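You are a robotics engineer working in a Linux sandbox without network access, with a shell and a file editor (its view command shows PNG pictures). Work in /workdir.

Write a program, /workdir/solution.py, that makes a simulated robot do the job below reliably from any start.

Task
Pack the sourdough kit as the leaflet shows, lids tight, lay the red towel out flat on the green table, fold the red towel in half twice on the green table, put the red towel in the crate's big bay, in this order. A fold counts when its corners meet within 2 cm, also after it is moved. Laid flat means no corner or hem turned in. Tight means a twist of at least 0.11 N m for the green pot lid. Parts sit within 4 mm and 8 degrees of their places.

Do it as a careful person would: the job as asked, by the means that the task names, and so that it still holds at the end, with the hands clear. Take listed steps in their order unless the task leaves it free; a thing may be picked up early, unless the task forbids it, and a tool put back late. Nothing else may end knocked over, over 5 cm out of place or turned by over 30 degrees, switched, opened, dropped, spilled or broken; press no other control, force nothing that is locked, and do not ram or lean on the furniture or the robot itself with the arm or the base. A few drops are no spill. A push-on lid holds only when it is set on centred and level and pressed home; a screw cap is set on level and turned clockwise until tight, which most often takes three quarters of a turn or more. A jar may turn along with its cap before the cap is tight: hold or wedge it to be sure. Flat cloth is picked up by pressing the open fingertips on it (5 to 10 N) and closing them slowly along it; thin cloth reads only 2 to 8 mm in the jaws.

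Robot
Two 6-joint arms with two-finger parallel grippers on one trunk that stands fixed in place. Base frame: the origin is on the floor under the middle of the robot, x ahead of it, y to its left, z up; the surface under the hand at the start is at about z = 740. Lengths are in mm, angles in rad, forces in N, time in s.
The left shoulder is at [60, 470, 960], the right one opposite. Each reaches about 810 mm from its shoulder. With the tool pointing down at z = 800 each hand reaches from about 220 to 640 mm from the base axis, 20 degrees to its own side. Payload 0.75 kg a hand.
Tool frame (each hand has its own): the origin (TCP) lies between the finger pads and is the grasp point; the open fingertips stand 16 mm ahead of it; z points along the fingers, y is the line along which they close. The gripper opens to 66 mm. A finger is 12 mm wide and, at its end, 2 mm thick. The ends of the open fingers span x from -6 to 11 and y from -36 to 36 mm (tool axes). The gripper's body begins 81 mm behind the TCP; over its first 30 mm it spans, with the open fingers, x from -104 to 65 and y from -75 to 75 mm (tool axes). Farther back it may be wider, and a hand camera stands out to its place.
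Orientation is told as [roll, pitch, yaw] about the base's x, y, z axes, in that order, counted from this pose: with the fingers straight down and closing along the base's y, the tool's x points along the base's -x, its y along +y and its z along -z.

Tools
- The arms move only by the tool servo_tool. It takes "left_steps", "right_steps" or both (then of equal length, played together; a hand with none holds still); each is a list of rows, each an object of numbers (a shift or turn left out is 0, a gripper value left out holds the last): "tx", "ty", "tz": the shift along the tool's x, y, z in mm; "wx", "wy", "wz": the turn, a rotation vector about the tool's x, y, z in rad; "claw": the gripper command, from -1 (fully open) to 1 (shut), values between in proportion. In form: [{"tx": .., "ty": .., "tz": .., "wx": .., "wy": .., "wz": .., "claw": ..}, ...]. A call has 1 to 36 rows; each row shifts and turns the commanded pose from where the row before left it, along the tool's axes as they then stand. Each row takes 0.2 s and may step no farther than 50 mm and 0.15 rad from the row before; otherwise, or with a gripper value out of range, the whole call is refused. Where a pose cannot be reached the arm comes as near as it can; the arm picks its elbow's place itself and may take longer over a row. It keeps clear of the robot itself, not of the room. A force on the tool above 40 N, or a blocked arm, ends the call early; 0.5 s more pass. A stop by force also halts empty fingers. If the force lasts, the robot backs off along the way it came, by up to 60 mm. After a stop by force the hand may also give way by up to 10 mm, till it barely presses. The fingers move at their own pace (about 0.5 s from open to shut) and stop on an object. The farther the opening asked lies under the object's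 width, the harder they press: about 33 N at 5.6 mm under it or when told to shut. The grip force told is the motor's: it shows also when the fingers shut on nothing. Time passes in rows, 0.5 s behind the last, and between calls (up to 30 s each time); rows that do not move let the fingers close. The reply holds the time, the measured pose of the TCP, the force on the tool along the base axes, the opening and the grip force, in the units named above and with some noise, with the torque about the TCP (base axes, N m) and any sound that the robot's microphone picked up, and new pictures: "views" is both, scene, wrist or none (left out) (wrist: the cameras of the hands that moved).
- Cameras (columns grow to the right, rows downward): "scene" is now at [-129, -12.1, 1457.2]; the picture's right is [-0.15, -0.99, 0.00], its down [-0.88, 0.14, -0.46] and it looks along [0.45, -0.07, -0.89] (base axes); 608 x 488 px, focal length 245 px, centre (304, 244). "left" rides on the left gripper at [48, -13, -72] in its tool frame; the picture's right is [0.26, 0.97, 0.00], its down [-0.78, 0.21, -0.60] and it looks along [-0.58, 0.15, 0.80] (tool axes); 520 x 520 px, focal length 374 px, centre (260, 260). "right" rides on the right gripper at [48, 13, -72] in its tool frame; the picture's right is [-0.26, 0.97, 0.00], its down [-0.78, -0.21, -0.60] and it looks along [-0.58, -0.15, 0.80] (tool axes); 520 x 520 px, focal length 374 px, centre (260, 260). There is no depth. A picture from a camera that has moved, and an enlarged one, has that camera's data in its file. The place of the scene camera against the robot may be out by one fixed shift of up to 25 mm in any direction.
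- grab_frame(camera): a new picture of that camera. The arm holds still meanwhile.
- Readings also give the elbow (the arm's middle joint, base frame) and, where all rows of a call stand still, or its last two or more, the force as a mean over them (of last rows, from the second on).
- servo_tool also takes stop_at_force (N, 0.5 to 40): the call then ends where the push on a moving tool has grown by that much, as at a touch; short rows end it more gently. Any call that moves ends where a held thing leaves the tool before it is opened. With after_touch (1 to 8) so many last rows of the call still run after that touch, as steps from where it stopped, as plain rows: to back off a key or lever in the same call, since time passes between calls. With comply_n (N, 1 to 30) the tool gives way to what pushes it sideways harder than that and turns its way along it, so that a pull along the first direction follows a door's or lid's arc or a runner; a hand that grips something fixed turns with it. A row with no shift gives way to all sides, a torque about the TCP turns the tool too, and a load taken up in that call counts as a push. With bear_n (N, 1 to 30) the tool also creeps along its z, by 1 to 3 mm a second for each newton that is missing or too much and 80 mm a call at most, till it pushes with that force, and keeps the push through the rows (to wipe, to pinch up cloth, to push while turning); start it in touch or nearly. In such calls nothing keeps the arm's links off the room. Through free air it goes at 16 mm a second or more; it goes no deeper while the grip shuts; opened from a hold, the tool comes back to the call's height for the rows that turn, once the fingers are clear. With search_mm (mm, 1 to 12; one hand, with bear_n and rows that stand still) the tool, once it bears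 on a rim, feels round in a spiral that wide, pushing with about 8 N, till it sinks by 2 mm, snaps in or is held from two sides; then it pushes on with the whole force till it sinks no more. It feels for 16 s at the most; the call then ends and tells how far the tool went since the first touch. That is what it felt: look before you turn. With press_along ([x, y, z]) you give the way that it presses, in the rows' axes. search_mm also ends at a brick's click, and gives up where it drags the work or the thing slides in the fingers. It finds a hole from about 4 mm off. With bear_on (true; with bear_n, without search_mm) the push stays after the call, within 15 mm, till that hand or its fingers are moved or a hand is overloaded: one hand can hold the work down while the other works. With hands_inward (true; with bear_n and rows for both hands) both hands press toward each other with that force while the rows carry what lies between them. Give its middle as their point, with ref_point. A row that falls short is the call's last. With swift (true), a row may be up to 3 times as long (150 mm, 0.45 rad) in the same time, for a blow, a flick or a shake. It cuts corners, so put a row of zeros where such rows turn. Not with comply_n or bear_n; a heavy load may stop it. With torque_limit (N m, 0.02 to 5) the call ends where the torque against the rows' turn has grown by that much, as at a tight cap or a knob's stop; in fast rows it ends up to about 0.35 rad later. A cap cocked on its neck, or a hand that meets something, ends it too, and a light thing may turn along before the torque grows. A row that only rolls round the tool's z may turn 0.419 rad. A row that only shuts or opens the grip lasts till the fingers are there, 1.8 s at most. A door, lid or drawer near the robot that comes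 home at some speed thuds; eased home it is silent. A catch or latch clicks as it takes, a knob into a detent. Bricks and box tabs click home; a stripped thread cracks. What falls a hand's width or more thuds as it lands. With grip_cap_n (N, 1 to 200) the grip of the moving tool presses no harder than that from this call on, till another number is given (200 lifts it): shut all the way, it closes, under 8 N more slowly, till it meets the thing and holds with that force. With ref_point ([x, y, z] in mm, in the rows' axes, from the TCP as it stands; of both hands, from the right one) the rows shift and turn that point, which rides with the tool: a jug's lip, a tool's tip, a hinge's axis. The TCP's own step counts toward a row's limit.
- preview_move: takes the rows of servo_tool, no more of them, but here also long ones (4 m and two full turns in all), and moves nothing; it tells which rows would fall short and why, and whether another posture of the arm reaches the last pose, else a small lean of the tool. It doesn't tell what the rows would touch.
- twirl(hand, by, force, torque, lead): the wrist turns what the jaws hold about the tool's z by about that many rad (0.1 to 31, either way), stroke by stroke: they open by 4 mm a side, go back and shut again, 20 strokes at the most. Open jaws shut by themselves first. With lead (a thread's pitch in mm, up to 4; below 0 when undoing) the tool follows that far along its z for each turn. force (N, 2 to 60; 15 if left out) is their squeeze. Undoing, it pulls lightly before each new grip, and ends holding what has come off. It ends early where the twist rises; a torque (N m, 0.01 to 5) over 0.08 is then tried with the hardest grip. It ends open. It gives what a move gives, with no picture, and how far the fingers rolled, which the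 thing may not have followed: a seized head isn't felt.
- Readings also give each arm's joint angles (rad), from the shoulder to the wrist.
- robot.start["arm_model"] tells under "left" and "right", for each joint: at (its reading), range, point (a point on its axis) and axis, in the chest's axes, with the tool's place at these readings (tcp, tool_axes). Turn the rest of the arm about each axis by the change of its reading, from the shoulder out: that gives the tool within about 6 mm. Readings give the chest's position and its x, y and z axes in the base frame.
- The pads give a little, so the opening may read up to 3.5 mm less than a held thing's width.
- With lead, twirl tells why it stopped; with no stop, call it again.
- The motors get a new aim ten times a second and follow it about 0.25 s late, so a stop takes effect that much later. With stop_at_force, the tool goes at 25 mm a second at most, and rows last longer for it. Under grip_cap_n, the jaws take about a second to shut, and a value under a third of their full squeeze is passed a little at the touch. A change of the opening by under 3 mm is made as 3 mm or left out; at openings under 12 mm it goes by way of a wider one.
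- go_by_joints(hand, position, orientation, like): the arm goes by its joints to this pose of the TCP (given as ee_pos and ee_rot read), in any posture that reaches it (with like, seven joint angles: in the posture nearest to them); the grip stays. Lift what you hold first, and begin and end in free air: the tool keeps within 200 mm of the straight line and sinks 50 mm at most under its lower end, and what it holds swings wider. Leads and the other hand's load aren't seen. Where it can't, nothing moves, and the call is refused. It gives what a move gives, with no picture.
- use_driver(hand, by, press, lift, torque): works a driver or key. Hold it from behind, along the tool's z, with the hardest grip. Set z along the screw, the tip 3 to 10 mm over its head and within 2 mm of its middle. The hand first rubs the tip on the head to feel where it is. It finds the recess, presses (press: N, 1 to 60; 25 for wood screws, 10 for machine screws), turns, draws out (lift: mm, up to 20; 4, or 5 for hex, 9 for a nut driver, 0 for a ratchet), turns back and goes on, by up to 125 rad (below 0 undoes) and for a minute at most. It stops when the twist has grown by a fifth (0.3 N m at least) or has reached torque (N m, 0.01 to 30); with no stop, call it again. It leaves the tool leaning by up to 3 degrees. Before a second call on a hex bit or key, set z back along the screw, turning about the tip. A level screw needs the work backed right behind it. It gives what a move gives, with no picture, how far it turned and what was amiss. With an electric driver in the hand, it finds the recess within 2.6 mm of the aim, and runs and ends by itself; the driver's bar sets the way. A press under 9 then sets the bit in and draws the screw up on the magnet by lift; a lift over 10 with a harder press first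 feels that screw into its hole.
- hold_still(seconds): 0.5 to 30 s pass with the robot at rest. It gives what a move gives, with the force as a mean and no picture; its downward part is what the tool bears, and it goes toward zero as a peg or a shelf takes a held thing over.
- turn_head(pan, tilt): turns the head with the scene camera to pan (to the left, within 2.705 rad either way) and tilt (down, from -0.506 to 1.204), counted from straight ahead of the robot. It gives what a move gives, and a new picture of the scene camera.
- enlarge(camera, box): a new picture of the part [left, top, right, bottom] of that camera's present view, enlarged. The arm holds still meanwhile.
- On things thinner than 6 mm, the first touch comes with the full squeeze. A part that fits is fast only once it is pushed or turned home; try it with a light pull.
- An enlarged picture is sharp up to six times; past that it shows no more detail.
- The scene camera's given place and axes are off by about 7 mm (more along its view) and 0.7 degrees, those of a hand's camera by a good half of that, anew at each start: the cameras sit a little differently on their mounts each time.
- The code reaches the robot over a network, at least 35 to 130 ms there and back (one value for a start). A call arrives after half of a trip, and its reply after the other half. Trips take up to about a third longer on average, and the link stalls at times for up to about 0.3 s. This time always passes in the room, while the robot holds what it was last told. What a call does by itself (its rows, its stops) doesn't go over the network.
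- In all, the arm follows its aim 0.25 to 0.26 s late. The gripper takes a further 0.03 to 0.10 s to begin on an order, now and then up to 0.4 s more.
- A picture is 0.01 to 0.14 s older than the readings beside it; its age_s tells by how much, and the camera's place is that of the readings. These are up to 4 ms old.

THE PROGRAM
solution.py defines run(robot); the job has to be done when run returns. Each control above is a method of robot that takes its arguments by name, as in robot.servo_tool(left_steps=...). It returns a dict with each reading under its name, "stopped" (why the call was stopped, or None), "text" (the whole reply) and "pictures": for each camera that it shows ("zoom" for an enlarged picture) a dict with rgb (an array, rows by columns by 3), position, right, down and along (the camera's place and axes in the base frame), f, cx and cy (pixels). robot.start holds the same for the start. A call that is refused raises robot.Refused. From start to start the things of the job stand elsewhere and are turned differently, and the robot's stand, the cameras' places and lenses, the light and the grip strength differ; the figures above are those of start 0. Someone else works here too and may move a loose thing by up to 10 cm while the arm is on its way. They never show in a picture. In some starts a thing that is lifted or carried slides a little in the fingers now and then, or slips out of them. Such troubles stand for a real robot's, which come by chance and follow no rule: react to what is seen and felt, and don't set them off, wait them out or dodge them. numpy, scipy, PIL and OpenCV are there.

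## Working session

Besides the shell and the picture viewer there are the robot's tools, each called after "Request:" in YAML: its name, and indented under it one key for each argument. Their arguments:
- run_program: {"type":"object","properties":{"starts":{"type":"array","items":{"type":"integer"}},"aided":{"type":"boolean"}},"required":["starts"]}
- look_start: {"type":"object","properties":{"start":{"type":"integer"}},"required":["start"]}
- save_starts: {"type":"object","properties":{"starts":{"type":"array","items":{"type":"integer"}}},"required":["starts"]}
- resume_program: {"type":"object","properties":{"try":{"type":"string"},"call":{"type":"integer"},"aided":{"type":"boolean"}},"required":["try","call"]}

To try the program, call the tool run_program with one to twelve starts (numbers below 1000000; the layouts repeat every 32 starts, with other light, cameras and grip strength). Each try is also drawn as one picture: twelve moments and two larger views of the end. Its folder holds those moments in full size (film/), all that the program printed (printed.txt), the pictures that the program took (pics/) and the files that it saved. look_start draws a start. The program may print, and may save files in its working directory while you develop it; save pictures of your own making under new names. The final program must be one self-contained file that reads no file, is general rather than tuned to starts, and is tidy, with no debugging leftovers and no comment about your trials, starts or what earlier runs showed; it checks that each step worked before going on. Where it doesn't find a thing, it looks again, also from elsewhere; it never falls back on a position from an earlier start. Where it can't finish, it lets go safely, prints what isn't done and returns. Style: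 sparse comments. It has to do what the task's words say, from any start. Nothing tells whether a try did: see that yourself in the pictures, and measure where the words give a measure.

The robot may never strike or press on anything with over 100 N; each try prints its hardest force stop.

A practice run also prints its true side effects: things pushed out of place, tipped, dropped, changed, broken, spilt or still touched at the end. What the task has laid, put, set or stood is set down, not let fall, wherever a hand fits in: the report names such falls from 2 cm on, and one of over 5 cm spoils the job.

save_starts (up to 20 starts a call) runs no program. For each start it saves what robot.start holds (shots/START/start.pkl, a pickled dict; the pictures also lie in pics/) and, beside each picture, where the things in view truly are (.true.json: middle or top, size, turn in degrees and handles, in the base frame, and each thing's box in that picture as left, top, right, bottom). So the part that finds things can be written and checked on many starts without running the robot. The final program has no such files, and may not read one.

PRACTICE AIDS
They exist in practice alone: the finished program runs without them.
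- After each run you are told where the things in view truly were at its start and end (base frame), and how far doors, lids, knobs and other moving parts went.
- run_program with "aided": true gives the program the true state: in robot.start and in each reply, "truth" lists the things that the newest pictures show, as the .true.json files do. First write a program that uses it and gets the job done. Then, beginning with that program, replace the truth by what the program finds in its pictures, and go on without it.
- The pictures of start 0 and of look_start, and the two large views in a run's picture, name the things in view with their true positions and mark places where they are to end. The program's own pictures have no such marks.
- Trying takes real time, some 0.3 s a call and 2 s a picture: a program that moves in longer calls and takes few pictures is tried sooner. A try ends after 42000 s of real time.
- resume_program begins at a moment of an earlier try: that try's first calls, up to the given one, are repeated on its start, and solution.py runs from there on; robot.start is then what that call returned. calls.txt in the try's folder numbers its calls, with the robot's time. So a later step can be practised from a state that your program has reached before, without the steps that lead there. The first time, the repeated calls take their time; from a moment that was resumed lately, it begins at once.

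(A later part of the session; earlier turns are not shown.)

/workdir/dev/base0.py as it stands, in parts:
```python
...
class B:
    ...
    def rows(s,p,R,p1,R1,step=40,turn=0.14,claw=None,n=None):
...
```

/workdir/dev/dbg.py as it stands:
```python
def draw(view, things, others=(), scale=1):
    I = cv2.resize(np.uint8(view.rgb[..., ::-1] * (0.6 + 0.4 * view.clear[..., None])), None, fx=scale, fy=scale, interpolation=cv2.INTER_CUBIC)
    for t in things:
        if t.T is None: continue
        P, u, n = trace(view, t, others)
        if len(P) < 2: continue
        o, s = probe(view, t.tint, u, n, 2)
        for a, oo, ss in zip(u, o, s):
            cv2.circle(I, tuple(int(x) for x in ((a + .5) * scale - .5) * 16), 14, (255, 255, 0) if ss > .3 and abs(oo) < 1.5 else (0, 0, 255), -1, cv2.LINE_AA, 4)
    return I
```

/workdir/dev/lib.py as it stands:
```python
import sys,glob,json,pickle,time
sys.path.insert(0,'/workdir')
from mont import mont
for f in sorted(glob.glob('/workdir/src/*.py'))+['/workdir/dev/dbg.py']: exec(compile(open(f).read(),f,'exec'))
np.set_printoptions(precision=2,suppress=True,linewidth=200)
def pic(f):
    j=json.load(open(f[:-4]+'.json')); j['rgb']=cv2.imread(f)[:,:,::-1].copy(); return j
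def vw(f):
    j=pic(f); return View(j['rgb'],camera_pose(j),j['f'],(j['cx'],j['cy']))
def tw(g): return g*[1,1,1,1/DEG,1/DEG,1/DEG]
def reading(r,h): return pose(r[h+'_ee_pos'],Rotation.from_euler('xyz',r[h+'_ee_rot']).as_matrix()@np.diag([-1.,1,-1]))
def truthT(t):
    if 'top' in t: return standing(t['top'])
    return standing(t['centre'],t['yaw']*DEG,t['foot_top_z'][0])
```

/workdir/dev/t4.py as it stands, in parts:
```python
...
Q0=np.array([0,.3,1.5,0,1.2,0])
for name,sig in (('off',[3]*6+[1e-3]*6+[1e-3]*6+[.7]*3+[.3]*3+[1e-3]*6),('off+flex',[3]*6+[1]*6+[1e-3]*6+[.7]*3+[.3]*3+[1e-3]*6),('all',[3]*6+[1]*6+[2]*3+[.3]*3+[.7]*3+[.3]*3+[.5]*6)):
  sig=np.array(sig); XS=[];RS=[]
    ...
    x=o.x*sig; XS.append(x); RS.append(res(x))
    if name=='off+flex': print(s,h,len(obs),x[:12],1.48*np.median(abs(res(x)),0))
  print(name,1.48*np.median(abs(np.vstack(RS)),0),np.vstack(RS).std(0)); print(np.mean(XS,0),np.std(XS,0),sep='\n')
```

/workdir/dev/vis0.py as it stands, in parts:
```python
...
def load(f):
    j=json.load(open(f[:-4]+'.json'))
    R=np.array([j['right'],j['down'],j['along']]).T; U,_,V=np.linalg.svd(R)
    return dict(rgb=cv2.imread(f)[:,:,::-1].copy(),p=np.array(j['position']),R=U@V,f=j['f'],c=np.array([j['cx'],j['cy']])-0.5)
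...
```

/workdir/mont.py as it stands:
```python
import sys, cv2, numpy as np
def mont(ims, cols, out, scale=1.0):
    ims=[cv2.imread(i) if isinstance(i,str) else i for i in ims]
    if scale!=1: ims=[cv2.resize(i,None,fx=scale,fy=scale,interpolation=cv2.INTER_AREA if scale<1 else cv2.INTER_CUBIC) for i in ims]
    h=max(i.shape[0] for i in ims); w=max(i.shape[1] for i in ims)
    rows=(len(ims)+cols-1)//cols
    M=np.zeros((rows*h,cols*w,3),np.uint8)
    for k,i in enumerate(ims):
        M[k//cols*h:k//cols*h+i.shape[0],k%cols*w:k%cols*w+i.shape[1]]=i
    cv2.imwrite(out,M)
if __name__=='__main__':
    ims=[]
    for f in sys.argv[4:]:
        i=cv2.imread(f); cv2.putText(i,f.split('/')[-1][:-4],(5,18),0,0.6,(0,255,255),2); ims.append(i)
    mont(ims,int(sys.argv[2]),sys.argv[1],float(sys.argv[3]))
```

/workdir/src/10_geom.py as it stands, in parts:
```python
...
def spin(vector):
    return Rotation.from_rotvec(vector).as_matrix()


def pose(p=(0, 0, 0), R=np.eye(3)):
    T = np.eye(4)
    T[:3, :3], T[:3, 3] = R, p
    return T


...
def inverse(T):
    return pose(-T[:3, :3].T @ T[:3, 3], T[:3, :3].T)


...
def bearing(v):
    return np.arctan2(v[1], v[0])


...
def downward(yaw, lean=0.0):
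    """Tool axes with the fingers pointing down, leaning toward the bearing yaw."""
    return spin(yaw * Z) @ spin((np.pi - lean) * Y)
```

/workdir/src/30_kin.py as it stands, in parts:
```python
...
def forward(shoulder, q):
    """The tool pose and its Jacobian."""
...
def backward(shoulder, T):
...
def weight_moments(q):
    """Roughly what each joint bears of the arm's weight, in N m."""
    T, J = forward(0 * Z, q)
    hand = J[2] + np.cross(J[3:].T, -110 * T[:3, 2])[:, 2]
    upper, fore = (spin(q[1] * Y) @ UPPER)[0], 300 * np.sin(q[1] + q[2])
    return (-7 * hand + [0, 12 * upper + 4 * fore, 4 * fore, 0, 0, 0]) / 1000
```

```bash
cd /workdir/dev && cat > t5.py <<'E'
from lib import *
OUT={}
for f in('cal_1.pkl','cal_11.pkl'): OUT.update(pickle.load(open(f,'rb'))[0])
SH={'left':np.array([60,470,960.]),'right':np.array([60,-470,960.])}
for key in ((23,'right'),(1,'right'),(24,'left')):
    print(key); pq=None; rows=[]
    for o in OUT[key]:
        h=key[1]; q=backward(SH[h],o[0]); qt=backward(SH[h],o[1]@inverse(o[3])); g=weight_moments(q)
        rows.append((g[3],(q/DEG).round().astype(int),(qt-q)/DEG,g[1:5],''.join('+-'[int(x<0)] for x in (q-pq)) if pq is not None else '')); pq=q
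    for r in sorted(rows,key=lambda r:r[0]): print(*r[1:])
E
python3 t5.py
```

```text
(23, 'right')
[-27 -23 133  16  67 -80] [-0.5   2.39 -1.93  3.07  2.74 -0.95] [ 1.96  3.13 -0.15  0.02] -++++-
[-22  -7 118  17  64 -71] [-0.87  2.5  -2.6   3.03  3.59 -1.51] [ 3.56  3.14 -0.15  0.05] --++--
[-12 -12 117   7  71 -57] [-1.44  2.55 -2.55  3.03  3.49 -2.26] [ 3.2   3.23 -0.07  0.04] -+-++-
[ -1   1 118   6  57 -43] [-1.68  1.98 -2.43  3.15  3.75 -2.78] [ 4.15  2.96 -0.05  0.05] -+++--
[  6  -4 114   1  70  76] [-2.04  0.3  -0.06  3.57  1.82 -1.87] [ 3.84  3.09 -0.01 -0.  ] ++---+
[ -4  -4 108   0  78 -27] [-2.13  2.91 -3.28  3.29  4.06 -3.21] [ 3.88  3.19  0.   -0.02] ---++-
[ 15   9 109   0  66 -11] [-1.61  1.47 -2.07  2.71  3.61 -1.57] [ 4.9   2.86  0.   -0.05] -+-++-
[ 22 -24 142  -3  48  13] [-3.98  1.27 -1.77  4.06  3.82 -5.5 ] [1.76 3.07 0.02 0.15] 
[  5   4 102  -2  78 -41] [-1.58  1.72 -2.12  2.99  3.4  -1.82] [ 4.62  3.14  0.02 -0.04] -+-+--
[ 33 -17 117  -5  80  93] [-5.18  0.77 -1.29  4.56  3.05 -5.32] [ 2.65  3.25  0.06 -0.  ] +---++
[ 35 -19 122  -7  70  49] [-3.82  1.09 -1.79  3.74  3.72 -4.89] [2.46 3.29 0.07 0.07] +-+--+
[ 29 -33 130  -8  65  26] [-5.12  1.54 -1.69  4.85  3.03 -6.54] [1.35 3.46 0.08 0.19] +-+-++
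[ 20  12 105 -10  61  80] [-1.87  1.55 -2.37  3.07  3.92 -2.16] [5.22 2.97 0.08 0.02] ++---+
[ 26 -31 133 -12  62  40] [-4.59  1.81 -1.79  4.32  2.78 -5.9 ] [1.42 3.4  0.11 0.17] +-+--+
[ 39  12 116 -30  64 121] [-2.31  1.08 -1.68  2.61  3.21 -2.49] [ 4.79  2.55  0.23 -0.15] +++--+
[ 57  -7 117 -31  81 114] [-4.12 -1.43  0.34  3.03  1.33 -3.92] [ 3.48  3.01  0.3  -0.14] +-+-++
(1, 'right')
[ -21   -2  110   31   78 -102] [-0.69  1.93 -2.15  2.91  2.36  2.79] [ 4.03  3.12 -0.3  -0.07] ---++-
[ -28  -13  124   31   79 -113] [-0.23  1.59 -1.7   2.93  1.96  3.36] [ 2.84  2.98 -0.29 -0.14] --+-+-
[  -5   -9  123   31   71 -102] [-1.24  1.54 -1.52  2.89  2.28  2.27] [ 3.2   3.01 -0.28 -0.07] -+-++-
[ -16   -2  108   27   80 -104] [-0.85  1.66 -1.83  2.94  2.3   2.68] [ 4.03  3.12 -0.27 -0.08] -+--++
[  -2   -8  135   39   59 -112] [-1.36  1.28 -1.44  2.78  2.52  2.31] [ 2.94  2.63 -0.27 -0.12] -+++--
[   7   11  117   35   63 -119] [-1.39  1.07 -1.53  2.65  2.67  2.53] [ 4.76  2.57 -0.25 -0.15] ++++--
[   3    0  116   24   69 -104] [-1.4   1.27 -1.43  2.99  2.4   2.09] [ 4.05  2.96 -0.21 -0.07] -+-++-
[   8  -19  121   18   81 -102] [-1.6   1.15 -1.11  2.85  2.19  1.92] [ 2.44  3.19 -0.18 -0.04] --+++-
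[ 11   4 102  15  70 -75] [-1.54  0.85 -1.29  2.91  2.34  2.03] [ 4.77  3.22 -0.15  0.03] 
[ 25   8 113  13  58 -84] [-1.83  0.94 -1.26  3.06  2.59  1.56] [ 4.74  2.88 -0.1   0.01] ++---+
[ 15  -8 121   8  66 -85] [-1.92  1.18 -1.28  3.03  2.38  1.39] [ 3.41  3.04 -0.07  0.01] +-+-++
[ 21  -2 115   7  67 -86] [-1.78  1.07 -1.14  3.    2.19  1.51] [ 4.01  3.04 -0.06  0.  ] -+-++-
[ 29 -20 131   1  52   0] [-3.26  1.27 -0.93  4.2   1.91 -1.17] [ 2.37  3.28 -0.01  0.19] +-+--+
[ 39 -18 131  -4  57  22] [-4.04  0.64 -0.51  4.06  1.82 -2.24] [2.46 3.17 0.03 0.12] +-+--+
[ 43 -14 132  -5  45  16] [-3.32  0.49 -0.47  4.32  1.8  -1.3 ] [2.83 3.09 0.03 0.18] +-+--+
[ 44 -10 117  -4  72  81] [-4.5  -3.96  4.54  3.95 -1.71 -2.9 ] [3.32 3.16 0.04 0.01] +-+-++
(24, 'left')
[ -44    7   97   31   81 -103] [ 2.82 -0.21 -0.49 -3.11  1.3   1.06] [ 5.01  3.15 -0.31 -0.08] --+++-
[-25  21  89  21  65 -82] [ 1.95  0.74 -1.47 -3.4   2.22  0.82] [ 6.28  3.15 -0.19  0.03] --++--
[-27  14  83   8  80 -70] [ 1.37  1.42 -1.87 -2.5   2.74 -0.2 ] [ 5.75  3.31 -0.08  0.03] -+-++-
[ -8   4  99   5  73 -48] [ 4.54  0.06 -0.13 -5.56  1.35  3.87] [ 4.76  3.28 -0.05  0.05] 
[-25 -18 121   5  60 -17] [ 2.15  1.45 -1.48 -3.31  2.37  0.73] [ 2.67  3.4  -0.04  0.19] ---++-
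[-12  -6 123   3  38  -7] [ 2.51  1.03 -1.29 -4.98  2.49  2.55] [ 3.72  3.22 -0.02  0.27] -+-+--
[-10 -27 134   0  45   0] [ 1.93  1.77 -1.57 -3.68  2.38  0.78] [1.85 3.46 0.   0.3 ] -+-+--
[-7 18 81 -1 81 16] [ 1.78  2.77 -4.27 -3.25  4.68  0.28] [ 6.11  3.26  0.01 -0.  ] ++--++
[ -2   1 107  -3  63  17] [ 1.14  1.8  -2.24 -2.76  3.14 -0.51] [4.48 3.2  0.03 0.08] --++--
[ -3 -39 141  -8  52  16] [ 1.58  2.17 -1.44 -3.19  1.98  0.18] [0.8  3.5  0.07 0.27] +-+--+
[ -1  17 103 -10  48  33] [ 1.26  1.63 -2.75 -2.84  4.07 -0.49] [5.75 2.98 0.07 0.12] ++--++
[ 3 13 84 -9 78 59] [ 1.25  2.96 -4.32 -2.91  4.64 -0.71] [5.68 3.33 0.1  0.05] +---++
[ 16  10  93 -14  73  69] [ 0.68  2.26 -3.18 -2.58  3.77 -1.23] [5.36 3.28 0.14 0.04] ++--++
[  8  -9 134 -32  35  59] [ 1.7   2.03 -2.33 -3.04  3.77  0.18] [3.18 2.93 0.15 0.15] +-+--+
[ 14  13  97 -18  69  80] [ 0.87  2.32 -3.31 -2.59  3.97 -1.28] [5.51 3.14 0.17 0.01] +---++
[ 18  29  88 -31  72 112] [ 0.68  1.91 -3.13 -2.45  3.79 -1.95] [ 6.65  2.88  0.27 -0.13] +++--+
```

```bash
cd /workdir/dev && cat > t5.py <<'E'
from lib import *
OUT={}
for f in('cal_1.pkl','cal_11.pkl'): OUT.update(pickle.load(open(f,'rb'))[0])
SH={'left':np.array([60,470,960.]),'right':np.array([60,-470,960.])}
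for key in ((23,'right'),(24,'left')):
    print(key); rows=[]
    for o in OUT[key]:
        h=key[1]; q=backward(SH[h],o[0]); e=tw(gap(o[0],o[1]@inverse(o[3]))); yaw=bearing(-o[0][:3,0])/DEG; R=o[0][:3,:3]
        rows.append((round(yaw),round(np.arccos(-R[2,2])/DEG),o[0][:3,3].round(),e,R.T@e[:3],R.T@e[3:]))
    for r in sorted(rows,key=lambda r:r[0]): print(*r)
E
python3 t5.py
```

```text
(23, 'right')
-70 1 [ 378. -436.  959.] [-5.56  0.09 -0.72  3.24  2.24 -1.34] [ 1.93 -5.21  0.74] [1.   3.8  1.37]
-66 28 [ 375. -333.  884.] [ -0.88 -11.04  -0.37  -0.8    3.56  -2.9 ] [-8.46 -5.21  4.91] [4.52 0.7  0.88]
-59 5 [ 292. -342. 1014.] [-0.56 -9.68  2.42  2.53  4.74 -0.79] [-8.24 -5.4  -1.69] [2.86 4.58 0.55]
-55 9 [ 440. -362.  910.] [-1.2  -4.88 -0.69  1.25  3.97 -1.57] [-3.17 -3.78  1.19] [2.74 3.3  1.17]
-49 32 [ 296. -293.  992.] [ -0.08 -19.07   1.44   0.23   3.79  -2.38] [-12.83 -12.67   6.4 ] [3.54 2.68 0.58]
-12 10 [ 296. -332.  998.] [-1.11 -8.    2.29  0.73  4.56 -0.12] [-0.91 -8.04 -2.24] [0.23 4.62 0.13]
-9 19 [ 295. -394.  998.] [-0.03 -7.68 -1.54  0.91  4.4  -0.29] [-0.62 -7.61  1.75] [-0.08  4.48  0.4 ]
5 19 [ 288. -373. 1018.] [-0.17 -7.8  -0.56  1.13  4.39  0.23] [ 1.01 -7.76  0.19] [-1.51  4.27  0.31]
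11 14 [ 289. -384.  924.] [-1.36 -7.06  1.14  1.06  4.02 -0.54] [ 2.33 -6.65 -1.82] [-1.62  3.73  1.  ]
23 2 [ 382. -492.  993.] [ 3.17 -0.97  0.7   3.72  3.29  0.43] [-2.54 -2.11 -0.79] [-4.68  1.62 -0.53]
27 4 [ 404. -377.  905.] [-1.14 -1.48  1.13  1.75  3.53 -1.26] [ 1.77 -0.8  -1.01] [-3.24  2.35  1.05]
39 7 [ 405. -455.  918.] [1.28 0.03 0.24 2.92 2.87 0.04] [-1.03 -0.78 -0.12] [-4.04  0.39  0.49]
42 16 [ 378. -546.  965.] [5.36 4.08 1.53 3.99 1.45 0.53] [-6.88 -0.56  0.36] [-3.93 -1.6   0.55]
43 8 [ 360. -507.  990.] [3.2  2.32 0.91 3.58 2.39 0.54] [-4.01 -0.48 -0.36] [-4.28 -0.68  0.05]
47 15 [ 288. -530.  962.] [5.9  6.52 2.84 4.08 1.04 0.11] [-9.23  0.12 -0.43] [-3.44 -2.29  0.79]
47 4 [ 414. -446.  976.] [-1.15  0.39  0.31  2.8   3.25 -0.61] [ 0.52  1.11 -0.26] [-4.32  0.17  0.3 ]
(24, 'left')
-82 30 [514. 516. 883.] [ 5.42 -1.89  5.32 -3.65  1.92  1.62] [-4.94  5.06 -3.36] [ 1.28 -3.38 -2.57]
-59 17 [479. 513. 949.] [ 4.94 -2.07  2.54 -3.6   2.34  1.66] [-4.86  3.15 -1.28] [ 3.19 -1.99 -2.65]
-54 10 [ 499.  464. 1006.] [ 4.64 -0.39  1.62 -3.26  3.11  1.4 ] [-3.27  3.52 -1.11] [ 4.11 -0.87 -2.16]
-49 14 [476. 544. 987.] [ 4.35 -3.19  2.01 -3.56  2.09  1.44] [-5.6   1.16 -0.69] [ 3.45 -1.35 -2.33]
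-28 29 [399. 455. 917.] [ 5.17 -0.31  1.16 -3.97  2.25  1.62] [-4.66  2.21  1.25] [ 3.19  0.03 -3.64]
-28 14 [506. 437. 884.] [ 1.82  0.59  0.5  -2.93  2.96  2.46] [-1.41  1.38 -0.19] [ 3.27  1.15 -3.37]
-23 1 [502. 415. 978.] [ 3.35  2.24  0.97 -2.9   3.48  1.81] [-2.2   3.37 -0.99] [ 4.03  2.05 -1.84]
-18 8 [436. 445. 963.] [ 1.16 -1.56 -0.44 -2.66  2.81  2.31] [-1.51 -1.12  0.67] [ 3.05  1.82 -2.78]
-15 27 [297. 438. 988.] [ 1.92 -2.88 -0.98 -3.02  2.75  1.8 ] [-1.89 -2.26  2.07] [ 2.44  1.84 -3.26]
-10 18 [ 351.  352. 1006.] [ 0.21  2.01 -1.79 -1.79  3.38  2.32] [0.68 2.02 1.65] [ 1.52  3.   -2.94]
-10 28 [352. 415. 992.] [ 1.19  0.36 -2.23 -2.73  3.05  2.2 ] [0.09 0.58 2.49] [ 1.81  2.48 -3.49]
-7 25 [432. 395. 950.] [ 0.04  5.64 -2.44 -2.93  2.84  2.39] [1.64 5.62 1.88] [ 1.94  2.42 -3.57]
39 7 [447. 434. 993.] [-3.68 12.56 -0.87 -4.96  1.94  1.92] [-4.94 12.07  1.44] [ 2.36  4.63 -2.25]
42 8 [ 462.  297. 1002.] [-0.46  2.55 -2.12 -1.2   3.09  2.19] [-1.06  2.19  2.29] [-1.5  3.1 -2. ]
49 20 [508. 333. 924.] [-0.92  7.5  -2.03 -1.97  2.65  3.02] [-4.09  5.6   3.62] [-1.68  3.23 -2.6 ]
53 31 [ 401.  286. 1002.] [-0.13 12.66 -0.75 -1.54  2.67  3.29] [-8.27  7.63  5.86] [-2.73  2.85 -2.18]
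```

```bash
cd /workdir/dev && python3 - <<'E'
s=open('t4.py').read()
a=s.index("for name,sig in"); b=s.index("\n",a)
s=s[:a]+"for name,sig in (('off+flex',[3]*6+[1e-3]*6+[30]*3+[1e-3]*3+[.7]*3+[.3]*3+[1e-3]*6),('tool',[3]*6+[1e-3]*6+[30]*3+[1e-3]*3+[10]*3+[.3]*3+[1e-3]*6),('flex',[3]*6+[1]*6+[30]*3+[1e-3]*3+[.7]*3+[.3]*3+[1e-3]*6),('all',[3]*6+[1]*6+[30]*3+[3]*3+[7]*3+[1]*3+[.5]*6)):"+s[b:]
s=s.replace("len(obs),x[:12]","x[:6],x[12:15]")
open('t4.py','w').write(s)
E
python3 t4.py
```

```text
1 left [ 0.03  0.61 -0.25 -0.78  1.48 -0.48] [5.27 1.33 3.27] [0.62 0.32 0.71 0.17 0.22 0.14]
1 right [-1.14  0.49  0.78  2.37  0.97  1.62] [7.69 0.71 7.01] [1.33 0.83 0.73 1.1  0.19 0.48]
3 left [-0.39 -0.    0.16  0.4   0.74 -0.26] [5.61 1.22 0.63] [0.83 0.57 0.84 0.09 0.13 0.1 ]
3 right [-0.3   0.04 -0.48  2.05 -0.35  1.5 ] [-4.69 -4.83 -1.11] [2.68 1.61 1.25 0.55 0.23 0.99]
5 left [-1.05  0.19 -0.18  3.73 -0.05  1.35] [-0.61 -3.76 -0.48] [0.74 0.31 1.18 0.09 0.15 0.1 ]
5 right [ 2.13  0.3   0.21 -1.78  0.21 -2.91] [  2.02 -11.67   2.04] [1.32 5.38 0.62 0.33 0.27 1.85]
8 left [ 0.91 -0.39 -0.54 -2.22 -1.08 -1.45] [-6.34  1.75 -5.48] [1.12 1.2  0.86 0.35 0.37 0.82]
8 right [-0.58  0.23  0.48  2.16  0.9   1.25] [ 5.42 -2.71  5.06] [2.13 0.79 0.61 0.48 0.27 0.38]
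11 left [ 0.73  0.04  0.29 -1.68 -0.79  2.05] [0.09 0.65 1.43] [0.52 1.04 0.9  0.18 0.24 0.08]
11 right [-0.18  0.04  0.21  2.08  0.69 -1.48] [ 4.97 -6.63  4.63] [0.9  1.1  3.09 0.17 0.14 0.26]
15 left [ 0.5   0.2   0.17 -0.83 -0.18 -1.7 ] [-0.04 -0.15  1.13] [0.64 0.76 0.44 0.15 0.27 0.14]
15 right [-0.13  0.08 -0.18  1.84 -0.84  1.58] [-3.47 -6.84  0.86] [1.32 1.3  0.87 0.24 0.22 0.28]
23 left [ 0.57  0.14  0.14 -1.77  0.19 -0.78] [2.07 1.78 1.21] [0.91 0.52 0.8  0.19 0.12 0.53]
23 right [-0.61 -0.17  0.05  3.06  3.32 -1.06] [12.91 -6.88 -0.3 ] [1.28 1.82 1.66 0.22 0.25 0.56]
24 left [ 0.54  0.22  0.22 -2.69  2.15 -1.05] [9.66 4.58 3.1 ] [0.69 2.04 0.56 0.29 0.15 0.16]
24 right [ 0.58 -0.12  0.11 -0.56 -2.23 -1.5 ] [-7.04 -3.28  0.03] [0.81 1.31 0.78 0.27 0.27 0.17]
off+flex [1.   0.98 0.87 0.24 0.21 0.25] [1.69 2.22 1.76 0.58 0.37 0.53]
[ 0.1   0.12  0.07  0.34  0.32 -0.21 -0.    0.    0.    0.    0.   -0.    2.09 -2.17  1.44 -0.    0.    0.   -0.09 -0.04  0.01  0.01  0.04 -0.   -0.    0.   -0.   -0.    0.    0.  ]
[0.8  0.24 0.33 2.04 1.29 1.48 0.   0.   0.   0.   0.   0.   5.56 4.23 2.8  0.   0.   0.   0.15 0.18 0.02 0.08 0.1  0.01 0.   0.   0.   0.   0.   0.  ]
tool [0.93 0.87 0.84 0.3  0.24 0.24] [1.68 1.87 1.69 0.62 0.37 0.47]
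[ 0.12  0.1   0.1   0.27  0.28 -0.16 -0.   -0.    0.    0.    0.    0.    1.5  -1.48  0.81 -0.    0.    0.   -1.   -0.41 -0.31  0.03  0.02 -0.    0.   -0.   -0.   -0.    0.    0.  ]
[0.88 0.26 0.39 1.92 1.1  1.5  0.   0.   0.   0.   0.   0.   5.25 4.11 3.25 0.   0.   0.   0.75 1.05 0.68 0.1  0.08 0.01 0.   0.   0.   0.   0.   0.  ]
flex [0.95 0.99 1.12 0.22 0.27 0.39] [1.64 2.17 1.75 0.53 0.39 0.54]
[ 0.16 -0.    0.    0.36  0.45 -0.08  0.    0.02  0.01  0.03  0.02 -0.    2.38 -2.45  1.02 -0.    0.    0.   -0.04 -0.03  0.    0.    0.03 -0.   -0.   -0.    0.   -0.   -0.    0.  ]
[0.85 0.3  0.34 2.1  1.18 1.52 0.   0.05 0.19 0.18 0.07 0.   5.76 4.54 3.02 0.   0.   0.   0.11 0.17 0.03 0.11 0.05 0.02 0.   0.   0.   0.   0.   0.  ]
all [1.06 0.94 0.83 0.26 0.28 0.32] [1.73 1.82 1.44 0.51 0.41 0.47]
[ 0.12 -0.03  0.07  0.25  0.32 -0.05  0.    0.02  0.01 -0.01 -0.01 -0.    1.72 -2.27  1.35  0.14  0.11  0.12 -0.57 -0.21 -0.05  0.02  0.05 -0.01 -0.   -0.01  0.01  0.01 -0.    0.  ]
[0.51 0.21 0.25 1.8  0.87 1.17 0.   0.04 0.1  0.04 0.06 0.   5.23 3.88 3.49 0.49 0.18 0.51 0.48 1.   0.23 0.17 0.09 0.13 0.03 0.03 0.03 0.02 0.02 0.05]
```

```bash
cd /workdir/dev && cat > t4.py <<'E'
from lib import *
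OUT={}
for f in('cal_1.pkl','cal_11.pkl'): OUT.update(pickle.load(open(f,'rb'))[0])
SH={'left':np.array([60,470,960.]),'right':np.array([60,-470,960.])}
def model(h,q,g,s,x):
    T=forward(0*Z,q+DEG*(x[:6]+x[6:12]*g+x[24:30]*(q-Q0)+x[30:36]*np.tanh(g/.05)+x[36:42]*s))[0]
    return pose(SH[h]+x[12:15],spin(x[15:18]*DEG))@T@pose(x[18:21],spin(x[21:24]*DEG))
Q0=np.array([0,.3,1.5,0,1.2,0]); D={}
W=np.array([.5,.5,.5,.1,.1,.1])
for (s,h),obs in OUT.items():
    qs=[backward(SH[h],o[0]) for o in obs]; gs=[weight_moments(q) for q in qs]; ss=np.sign(np.diff([qs[0]]+qs,axis=0))
    def res(x): return np.array([tw(gap(model(h,q,g,s,x),o[1]@inverse(o[3])))/W for q,g,s,o in zip(qs,gs,ss,obs)]).ravel()
    x=np.zeros(42)
    for it in range(2):
        r=res(x); J=np.array([(r-res(x+1e-3*e))*1e3 for e in np.eye(42)]).T; y=r+J@x; x=np.zeros(42); x[:6]=np.linalg.lstsq(J[:,:6],y)[0]
    D[s,h]=J,y
z=[1e-4]
for name,sig in (('off',[3]*6+z*12+[.7]*3+[.3]*3+z*18),('base',[3]*6+z*6+[30]*3+z*3+[.7]*3+[.3]*3+z*18),('basetool',[3]*6+z*6+[30]*3+z*3+[10]*3+[.3]*3+z*18),('flex',[3]*6+[1]*6+[30]*3+z*3+[.7]*3+[.3]*3+z*18),('play',[3]*6+z*6+[30]*3+z*3+[.7]*3+[.3]*3+z*6+[.5]*6+z*6),('lash',[3]*6+z*6+[30]*3+z*3+[.7]*3+[.3]*3+z*12+[.5]*6),('all',[3]*6+[1]*6+[30]*3+[3]*3+[7]*3+[1]*3+[.5]*18)):
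  sig=np.array(sig); XS=[];RS=[]
  for k,(J,y) in D.items():
    w=np.ones(len(y))
    for _ in range(5): x=np.linalg.solve(J.T@(w[:,None]*J)+np.diag(sig**-2),J.T@(w*y)); w=1/(1+((y-J@x)/3)**2)
    r=(y-J@x).reshape(-1,6)*W; XS.append(x); RS.append(r)
    if name==sys.argv[1]: print(k,x[sig>1e-3][:15],r.std(0))
  print(name,1.48*np.median(abs(np.vstack(RS)),0),np.vstack(RS).std(0)); print(np.mean(XS,0)[sig>1e-3],np.std(XS,0)[sig>1e-3],sep='\n')
E
python3 t4.py base
```

```text
off [1.06 0.94 0.87 0.15 0.19 0.17] [1.76 1.97 1.76 0.48 0.32 0.36]
[-0.2   0.17 -0.13  0.38  0.4  -0.55 -1.22 -0.61 -0.19 -0.07  0.13 -0.01]
[0.94 0.62 0.94 2.04 1.75 2.   1.04 1.64 1.14 0.36 0.16 0.02]
(1, 'left') [ 0.06  0.58 -0.78 -0.71  1.78 -0.49  3.12  1.51  0.78 -0.65 -0.04  0.44  0.13  0.04 -0.  ] [0.45 0.93 0.55 0.24 0.2  0.11]
(1, 'right') [-0.75 -0.25  0.68  3.02  1.51  2.39  8.69 -5.11  1.88 -1.68 -0.68  0.8  -0.15 -0.03  0.02] [1.66 2.79 0.8  0.61 0.41 0.4 ]
(3, 'left') [-0.26  0.03  0.08  0.44  0.74 -0.17  4.73  0.11 -0.74 -0.1   0.28 -0.76  0.24 -0.01 -0.  ] [0.84 1.   0.55 0.26 0.15 0.07]
(3, 'right') [-0.33  0.49 -0.87  1.79  0.12  1.51 -2.44 -3.03 -1.    0.1  -1.82 -0.85 -0.58  0.03  0.02] [3.42 2.93 4.04 1.03 0.33 0.7 ]
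(5, 'left') [-1.1   0.33 -0.49  3.53  0.14  1.38 -0.92 -1.8  -0.37 -0.71 -0.44  0.51 -0.    0.28  0.01] [0.79 0.34 0.43 0.06 0.19 0.08]
(5, 'right') [ 0.52 -0.01 -0.12 -1.51  0.47 -5.94  0.19 -0.69 -1.34 -1.46 -0.65 -0.34 -0.23  0.28 -0.06] [1.52 2.17 0.54 0.51 0.32 0.49]
(8, 'left') [ 0.58 -0.34  0.33 -2.24 -2.31 -2.03 -5.97  3.86 -1.06 -1.06  0.21  0.06  0.19  0.21 -0.02] [0.53 1.16 0.72 0.2  0.18 0.22]
(8, 'right') [-0.6   0.13 -0.22  2.59  1.52  0.97  4.11 -5.21 -0.18 -1.01 -0.58  0.35 -0.25  0.25  0.01] [1.25 0.87 1.77 0.08 0.13 0.5 ]
(11, 'left') [ 0.66  0.05  0.29 -1.7  -0.78  2.    0.19  1.31  1.04 -0.46 -0.98 -0.5   0.05  0.29  0.02] [0.79 1.14 0.87 0.19 0.26 0.07]
(11, 'right') [-0.3   0.08  0.27  2.08  0.59 -1.62  3.58 -5.87  3.25 -0.68 -1.01  0.45 -0.28  0.08 -0.02] [1.24 0.74 1.44 0.32 0.13 0.28]
(15, 'left') [ 0.19  0.12  0.27 -0.59 -0.2  -2.25  1.33  1.6   1.05 -0.2  -0.01 -0.26  0.04 -0.15 -0.02] [0.64 0.57 0.44 0.18 0.14 0.05]
(15, 'right') [-0.21  0.13 -0.33  1.89 -0.78  1.45 -4.64 -6.21 -0.37 -1.62  0.34 -0.51 -0.13  0.35  0.01] [1.85 1.62 0.81 0.29 0.37 0.42]
(23, 'left') [ 0.48 -0.15  0.55 -1.82 -0.18 -0.44  2.56  3.53  0.07 -1.78 -0.43 -0.92  0.26  0.17 -0.  ] [0.69 0.48 1.08 0.13 0.2  0.15]
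(23, 'right') [-0.37  0.   -0.22  3.12  3.41 -0.92 10.58 -9.84 -0.4  -1.38  1.08  0.66 -0.03  0.13 -0.01] [1.81 1.87 1.84 0.52 0.33 0.45]
(24, 'left') [ 1.14  0.24  0.18 -2.65  2.14 -0.48  8.48 -0.61  2.91 -0.26  1.43 -0.03  0.56  0.04 -0.  ] [1.12 3.19 0.67 0.64 0.21 0.17]
(24, 'right') [ 0.36 -0.01 -0.08 -0.58 -2.1  -1.69 -8.61 -1.94 -0.92 -1.45 -0.71 -0.46  0.11 -0.09 -0.02] [2.12 0.88 2.15 0.66 0.8  0.49]
base [0.73 0.71 0.71 0.14 0.15 0.15] [1.52 1.73 1.57 0.49 0.32 0.36]
[ 0.01  0.09 -0.03  0.42  0.38 -0.4   1.56 -1.77  0.29 -0.9  -0.25 -0.09 -0.    0.12 -0.  ]
[0.58 0.23 0.43 2.06 1.45 2.03 5.18 3.74 1.37 0.59 0.78 0.55 0.26 0.15 0.02]
basetool [0.72 0.7  0.74 0.14 0.16 0.15] [1.48 1.71 1.61 0.49 0.32 0.36]
[-0.02  0.09 -0.03  0.41  0.38 -0.42  1.43 -1.71 -0.55 -1.35 -0.35 -0.86 -0.02  0.12 -0.  ]
[0.61 0.22 0.42 2.06 1.46 2.03 4.72 3.85 2.76 0.73 1.18 2.32 0.28 0.15 0.02]
flex [0.77 0.72 0.66 0.13 0.14 0.15] [1.5  1.68 1.46 0.45 0.33 0.35]
[ 0.03 -0.06  0.4   0.42  0.4  -0.39  0.    0.02 -0.13 -0.18  0.03  0.    1.72 -1.87 -0.11 -0.89 -0.26 -0.18 -0.01  0.15 -0.  ]
[0.57 0.43 0.8  2.07 1.52 2.   0.   0.05 0.28 0.75 0.51 0.   5.27 3.79 2.08 0.62 0.81 0.7  0.26 0.12 0.02]
play [0.75 0.68 0.7  0.14 0.14 0.14] [1.56 1.74 1.57 0.48 0.31 0.34]
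[ 0.02  0.12 -0.05  0.42  0.35 -0.39  1.36 -1.87  0.32 -0.84 -0.24 -0.1  -0.01  0.15 -0.    0.    0.   -0.   -0.06 -0.02  0.  ]
[0.59 0.25 0.44 2.05 1.45 1.97 5.36 3.89 1.51 0.61 0.77 0.61 0.27 0.16 0.02 0.   0.01 0.01 0.19 0.11 0.  ]
lash [0.75 0.71 0.71 0.13 0.14 0.14] [1.49 1.7  1.56 0.48 0.32 0.35]
[-0.    0.09 -0.01  0.42  0.35 -0.41  1.6  -1.77  0.33 -0.9  -0.26 -0.09 -0.01  0.13 -0.   -0.01  0.02  0.01  0.02 -0.01 -0.01]
[0.57 0.26 0.42 2.07 1.43 2.04 5.14 3.81 1.9  0.6  0.78 0.49 0.27 0.15 0.02 0.06 0.06 0.03 0.05 0.05 0.18]
all [0.72 0.63 0.5  0.11 0.11 0.12] [1.53 1.51 1.15 0.4  0.32 0.28]
[ 0.01 -0.17  0.11  0.41  0.31 -0.43  0.    0.05 -0.06 -0.06 -0.05  0.    0.97 -1.69 -0.23  0.07  0.09  0.01 -1.47 -0.35 -0.56  0.02  0.22 -0.05 -0.02 -0.06  0.14  0.12  0.19  0.06  0.   -0.    0.
 -0.03  0.05  0.    0.02  0.01  0.01 -0.   -0.   -0.04]
[0.28 1.16 0.55 1.91 1.42 1.74 0.   0.09 0.22 0.63 0.53 0.   5.35 3.7  3.41 0.38 0.75 0.28 0.79 1.12 2.64 0.25 0.25 0.19 0.28 0.3  0.2  0.41 0.28 0.36 0.   0.03 0.02 0.21 0.13 0.   0.08 0.05 0.03
 0.09 0.04 0.2 ]
```

```bash
cd /workdir/dev && grep -n "rest=" ../runs/006_start1/solution.py | tail -3; cat > t6.py <<'E'
from lib import *
SH={'left':np.array([60,470,960.]),'right':np.array([60,-470,960.])}
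A=[]
for s in (1,3,5,8,11,15,23,24):
    L=pickle.load(open(f'../runs/006_start{s}/log.pkl','rb')); st=pickle.load(open(f'../shots/{s}/start.pkl','rb'))
    for h in SH:
        C=reading(st,h); D=[]
        for n,k,r,dt in L:
            if h+'_steps' not in k: continue
            if any('out of reach' in x for x in r): break
            qs=[backward(SH[h],C)]
            for row in k[h+'_steps']:
                C=C@pose([row.get(a,0) for a in('tx','ty','tz')],spin([row.get(a,0) for a in('wx','wy','wz')])); qs.append(backward(SH[h],C))
            z=np.zeros(6)
            for d in np.diff(qs,axis=0): z=np.clip(z+d/.012,-1,1)
            q=backward(SH[h],reading(r,h))
            if abs(z).max()>0: D.append((qs[-1]-q,z,weight_moments(q)))
        E,S,G=map(np.array,zip(*D)); E*=1000; out=[]
        for j in range(6):
            F=np.c_[np.ones(len(E)),S[:,j]] if j!=1 else np.c_[np.ones(len(E)),S[:,j],G[:,j]-4,S[:,j]*(abs(G[:,j])-4)]
            x=np.linalg.lstsq(F,E[:,j])[0]; out.append(np.r_[x,(E[:,j]-F@x).std()].round(1))
        print(s,h[0],len(E),*out, np.array(st[h+'_ee_rot'])*1000)
E
python3 t6.py; cat ../runs/006_start1/pics/022_left.json
```

```text
85:        both(b,tg,views='wrist',rest=3)
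1 l 17 [-0.2  1.5  3.4] [ 1.1  7.5 -1.5  1.5  1.9] [-6.5  4.3  4.5] [ 4.5 -4.3  8.3] [ 3.1 -0.5  3.3] [-2.2  1.3  6.5] [ 5. 19. -5.]
1 r 17 [7.7 1.1 4.6] [-0.2  5.3 -0.6 -1.6  5.1] [-10.   9.   3.] [-17.8  -1.3   5.2] [1.4 0.1 4. ] [12.5  1.4  6.5] [-21.  14.   9.]
3 l 17 [-3.7  1.4  5.8] [-4.8  9.1 -0.3  2.3  4.8] [-7.9  8.7  5.7] [14.1 -3.4  7.1] [-0.6 -0.3  4.6] [-11.3   0.6   8.6] [21. 13. -5.]
3 r 17 [2.2 2.7 4.4] [-4.   8.3 -1.2  1.1  3. ] [-3.1  7.2  5.7] [-11.2  -0.2   5.6] [1.3 3.6 6.8] [3.1 4.7 6. ] [-12.  15.   4.]
5 l 17 [-8.9  1.6  4.5] [-0.2  8.3 -0.7  2.   6.2] [-11.5   8.4   6.9] [18.5  1.   9.1] [2.3 2.  5.6] [-16.3   0.4   7.7] [21. 14. -5.]
5 r 17 [2.5 4.2 4.4] [-0.9  7.9 -0.6  1.7  3. ] [-0.9  5.9  4.4] [-4.2 -1.2  4. ] [-1.   1.8  4.2] [2.8 4.9 5.6] [-5. 16. -2.]
8 l 17 [-2.1  3.9  5.5] [-3.6  8.2 -2.   1.5  5.1] [-5.9  7.9  5.5] [15.3  1.6  7.2] [0.1 0.8 4. ] [-9.6  4.4  7. ] [21. 10. -3.]
8 r 17 [2.2 2.3 2.3] [-3.5  8.9 -2.9  1.1  5.4] [-1.9  6.5  7.8] [-11.3  -1.1   3.8] [-3.   0.4  4.6] [6.4 2.7 4.4] [-15.  14.   3.]
11 l 17 [-0.8  5.1  5. ] [ 3.5  8.  -1.2  1.7  2.6] [-7.8  6.   5.1] [ 5.2 -0.3  8.2] [2.4 0.4 3.5] [-2.5  2.6  8.1] [10. 19. -2.]
11 r 17 [2.3 2.1 2.1] [-4.6  8.  -2.9  1.5  3.9] [-3.8  5.   6.5] [-12.6   0.4   4.9] [-5.4  4.5  3.8] [2.8 2.5 4.2] [-17.  12.   5.]
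15 l 17 [4.7 3.5 3.4] [-1.9  7.1 -4.   0.6  4.8] [-7.8  8.   4.9] [-18.5  -5.8  13. ] [7.3 1.  4.7] [ 9.  -2.2 12.6] [-9. 26.  2.]
15 r 17 [0.6 1.8 2.5] [ 3.9 16.4 -5.4 -1.1  3.4] [7.5 4.8 8.3] [-3.8 -0.6  3.4] [-7.3  0.7  5.8] [2.1 3.2 4.7] [-2. 19.  2.]
23 l 17 [-4.2  2.2  5.7] [-5.5  5.3  0.7  0.9  3.8] [-8.1  5.4  5.3] [16.2 -0.5  5.5] [0.2 2.6 3.6] [-11.7   3.3   8. ] [19. 11. -3.]
23 r 17 [3.1 3.4 5.8] [-3.   7.4 -3.8  2.   4.7] [-7.6  6.2  7.8] [-11.6  -4.1   4.2] [ 6.1 -0.9  3.7] [6.6 2.4 6.5] [-16.  18.   3.]
24 l 17 [-1.7  3.2  3.2] [-3.2  7.4 -0.8  0.9  2.8] [-6.8  8.9  3.8] [11.9 -1.6  3.9] [ 2.8 -0.1  3.7] [-4.8  3.2  6. ] [12. 19. -2.]
24 r 17 [5.7 4.9 4.5] [ 0.5  6.9 -2.8  1.8  4.8] [-9.9  8.6  4.6] [-22.   -4.8   9.4] [6.2 1.8 3.4] [12.5 -0.3  9.1] [-17.  15.   9.]
{"position": [325.4, 370.6, 978.6], "right": [-0.0229, 0.9988, -0.0426], "down": [0.697, 0.0465, 0.7155], "along": [0.7166, -0.0133, -0.6973], "f": 374.5, "cx": 260.0, "cy": 260.0, "age_s": 0.031}
```

```bash
cd /workdir/dev && cat > t6.py <<'E'
from lib import *
SH={'left':np.array([60,470,960.]),'right':np.array([60,-470,960.])}
A=[]
for s in (1,3,5,8,11,15,23,24):
    L=pickle.load(open(f'../runs/006_start{s}/log.pkl','rb')); st=pickle.load(open(f'../shots/{s}/start.pkl','rb'))
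    for h in SH:
        C=pose(st[h+'_ee_pos'],downward(0)); D=[]
        for n,k,r,dt in L:
            if h+'_steps' not in k: continue
            if any('out of reach' in x for x in r): break
            qs=[backward(SH[h],C)]
            for row in k[h+'_steps']:
                C=C@pose([row.get(a,0) for a in('tx','ty','tz')],spin([row.get(a,0) for a in('wx','wy','wz')])); qs.append(backward(SH[h],C))
            z=np.zeros(6)
            for d in np.diff(qs,axis=0): z=np.clip(z+d/.008,-1,1)
            q=backward(SH[h],reading(r,h)); g=weight_moments(q)
            if abs(z).max()>0.5: D.append((1000*(qs[-1]-q),np.c_[np.diag(z),np.diag(z*(abs(g)-4))[:,1],np.diag(g)[:,[1,2,3,4]],1000*np.linalg.inv(forward(0*Z,q)[1])[:,:3]]))
        y=np.concatenate([d[0] for d in D]); F=np.vstack([d[1] for d in D]); x=np.linalg.lstsq(F,y)[0]; A.append(x)
        print(s,h[0],x.round(1),(y-F@x).reshape(-1,6).std(0).round(1))
print(np.mean(A,0),np.std(A,0),sep='\n')
E
python3 t6.py
```

```text
1 l [ 3.9  8.1  6.3  2.1 -0.2  5.5  1.1 -2.  -2.9  3.8 -8.2 -1.9 -1.  -6.4] [2.5 2.1 3.1 3.7 2.9 3.7]
1 r [  4.9   8.6   8.5   2.7   0.5   6.    0.9  -3.8  -2.4  -9.8  -3.8  -3.1   1.3 -11.3] [3.  2.1 1.9 3.4 2.3 3.6]
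3 l [  3.2   9.9  10.6   1.4  -0.2   5.3   2.2  -2.8  -3.  -22.5 -32.3  -1.8  -1.1  -9.7] [4.8 3.5 5.6 3.1 3.9 5.2]
3 r [ 4.3 10.3  6.8  3.4  4.6  6.4  1.9 -3.4 -2.4 -2.4 14.4 -1.4 -0.4 -6.3] [4.  3.9 6.2 3.  6.4 4.6]
5 l [ 5.9  9.1  9.3  2.2 -0.8  7.   0.7 -2.4 -1.4 -1.  -3.7 -2.5 -0.3 -9.8] [2.9 4.5 5.9 2.5 4.5 4. ]
5 r [ 5.3  9.3  6.   1.5  2.5  6.5  2.1 -4.2 -2.2 -3.9 17.8  0.3 -0.3 -5.6] [4.2 3.8 4.2 2.2 3.8 4.6]
8 l [  5.8   7.6   8.1   2.5   1.7   6.1   1.2  -2.6  -3.4 -16.8 -20.2  -1.4   0.4  -8.9] [4.5 2.9 4.5 3.2 3.2 5.5]
8 r [  3.6  10.9   8.3   1.9   0.9   3.    0.5  -2.6  -3.6 -11.6  -2.4  -2.4  -0.6  -7.6] [2.4 5.1 5.5 2.2 4.5 3.7]
11 l [ 5.7  8.6  8.1  4.3  0.9  5.2  1.4 -2.1 -3.6 -1.6 -7.6 -1.7  1.2 -8.2] [2.8 2.3 2.9 3.6 3.2 6.4]
11 r [  2.8   8.6   5.7   2.1   3.8   4.7   1.8  -3.   -3.7 -11.9 -17.   -2.8  -1.1  -8.6] [2.  2.9 5.8 2.7 4.  3.6]
15 l [ 3.5  8.1  8.4  4.1  2.8  4.8  0.6 -2.7 -4.8 -5.2 -0.  -4.6 -0.2 -8.3] [3.1 3.3 4.5 3.7 4.5 3.5]
15 r [  2.6  11.6   9.2   0.4   4.6   4.1   0.6  -3.4  -3.2 -21.6  26.6  -0.4   0.   -7.8] [3.  3.1 5.8 3.3 3.9 4.9]
23 l [  4.    7.9   7.4   2.    1.6   5.3   1.4  -3.3  -2.1 -14.3  -3.9  -0.5  -0.2  -7.3] [4.5 3.6 4.4 2.7 4.  6.2]
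23 r [  7.3   6.2   6.1   2.8  -0.3   9.8   0.4  -3.8  -2.1 -16.    0.3  -0.9  -1.   -8.1] [4.4 3.6 4.9 1.9 3.3 4.2]
24 l [  3.9   7.7  11.1   3.    1.5   6.5   1.2  -2.6  -3.2 -17.4 -21.9  -2.5   0.9  -7.5] [3.2 3.  4.5 3.3 3.6 4.1]
24 r [  3.6   7.3   7.9   4.1   1.4   6.    1.4  -2.5  -2.6  -2.3 -27.1  -3.8   1.9  -8.6] [3.9 3.3 2.8 3.5 2.6 4.9]
[ 4.39  8.75  7.99  2.54  1.56  5.75  1.22 -2.95 -2.91 -9.65 -5.56 -1.97 -0.03 -8.13]
[ 1.27  1.35  1.54  1.02  1.65  1.45  0.56  0.61  0.82  7.78 15.55  1.24  0.9   1.38]
```

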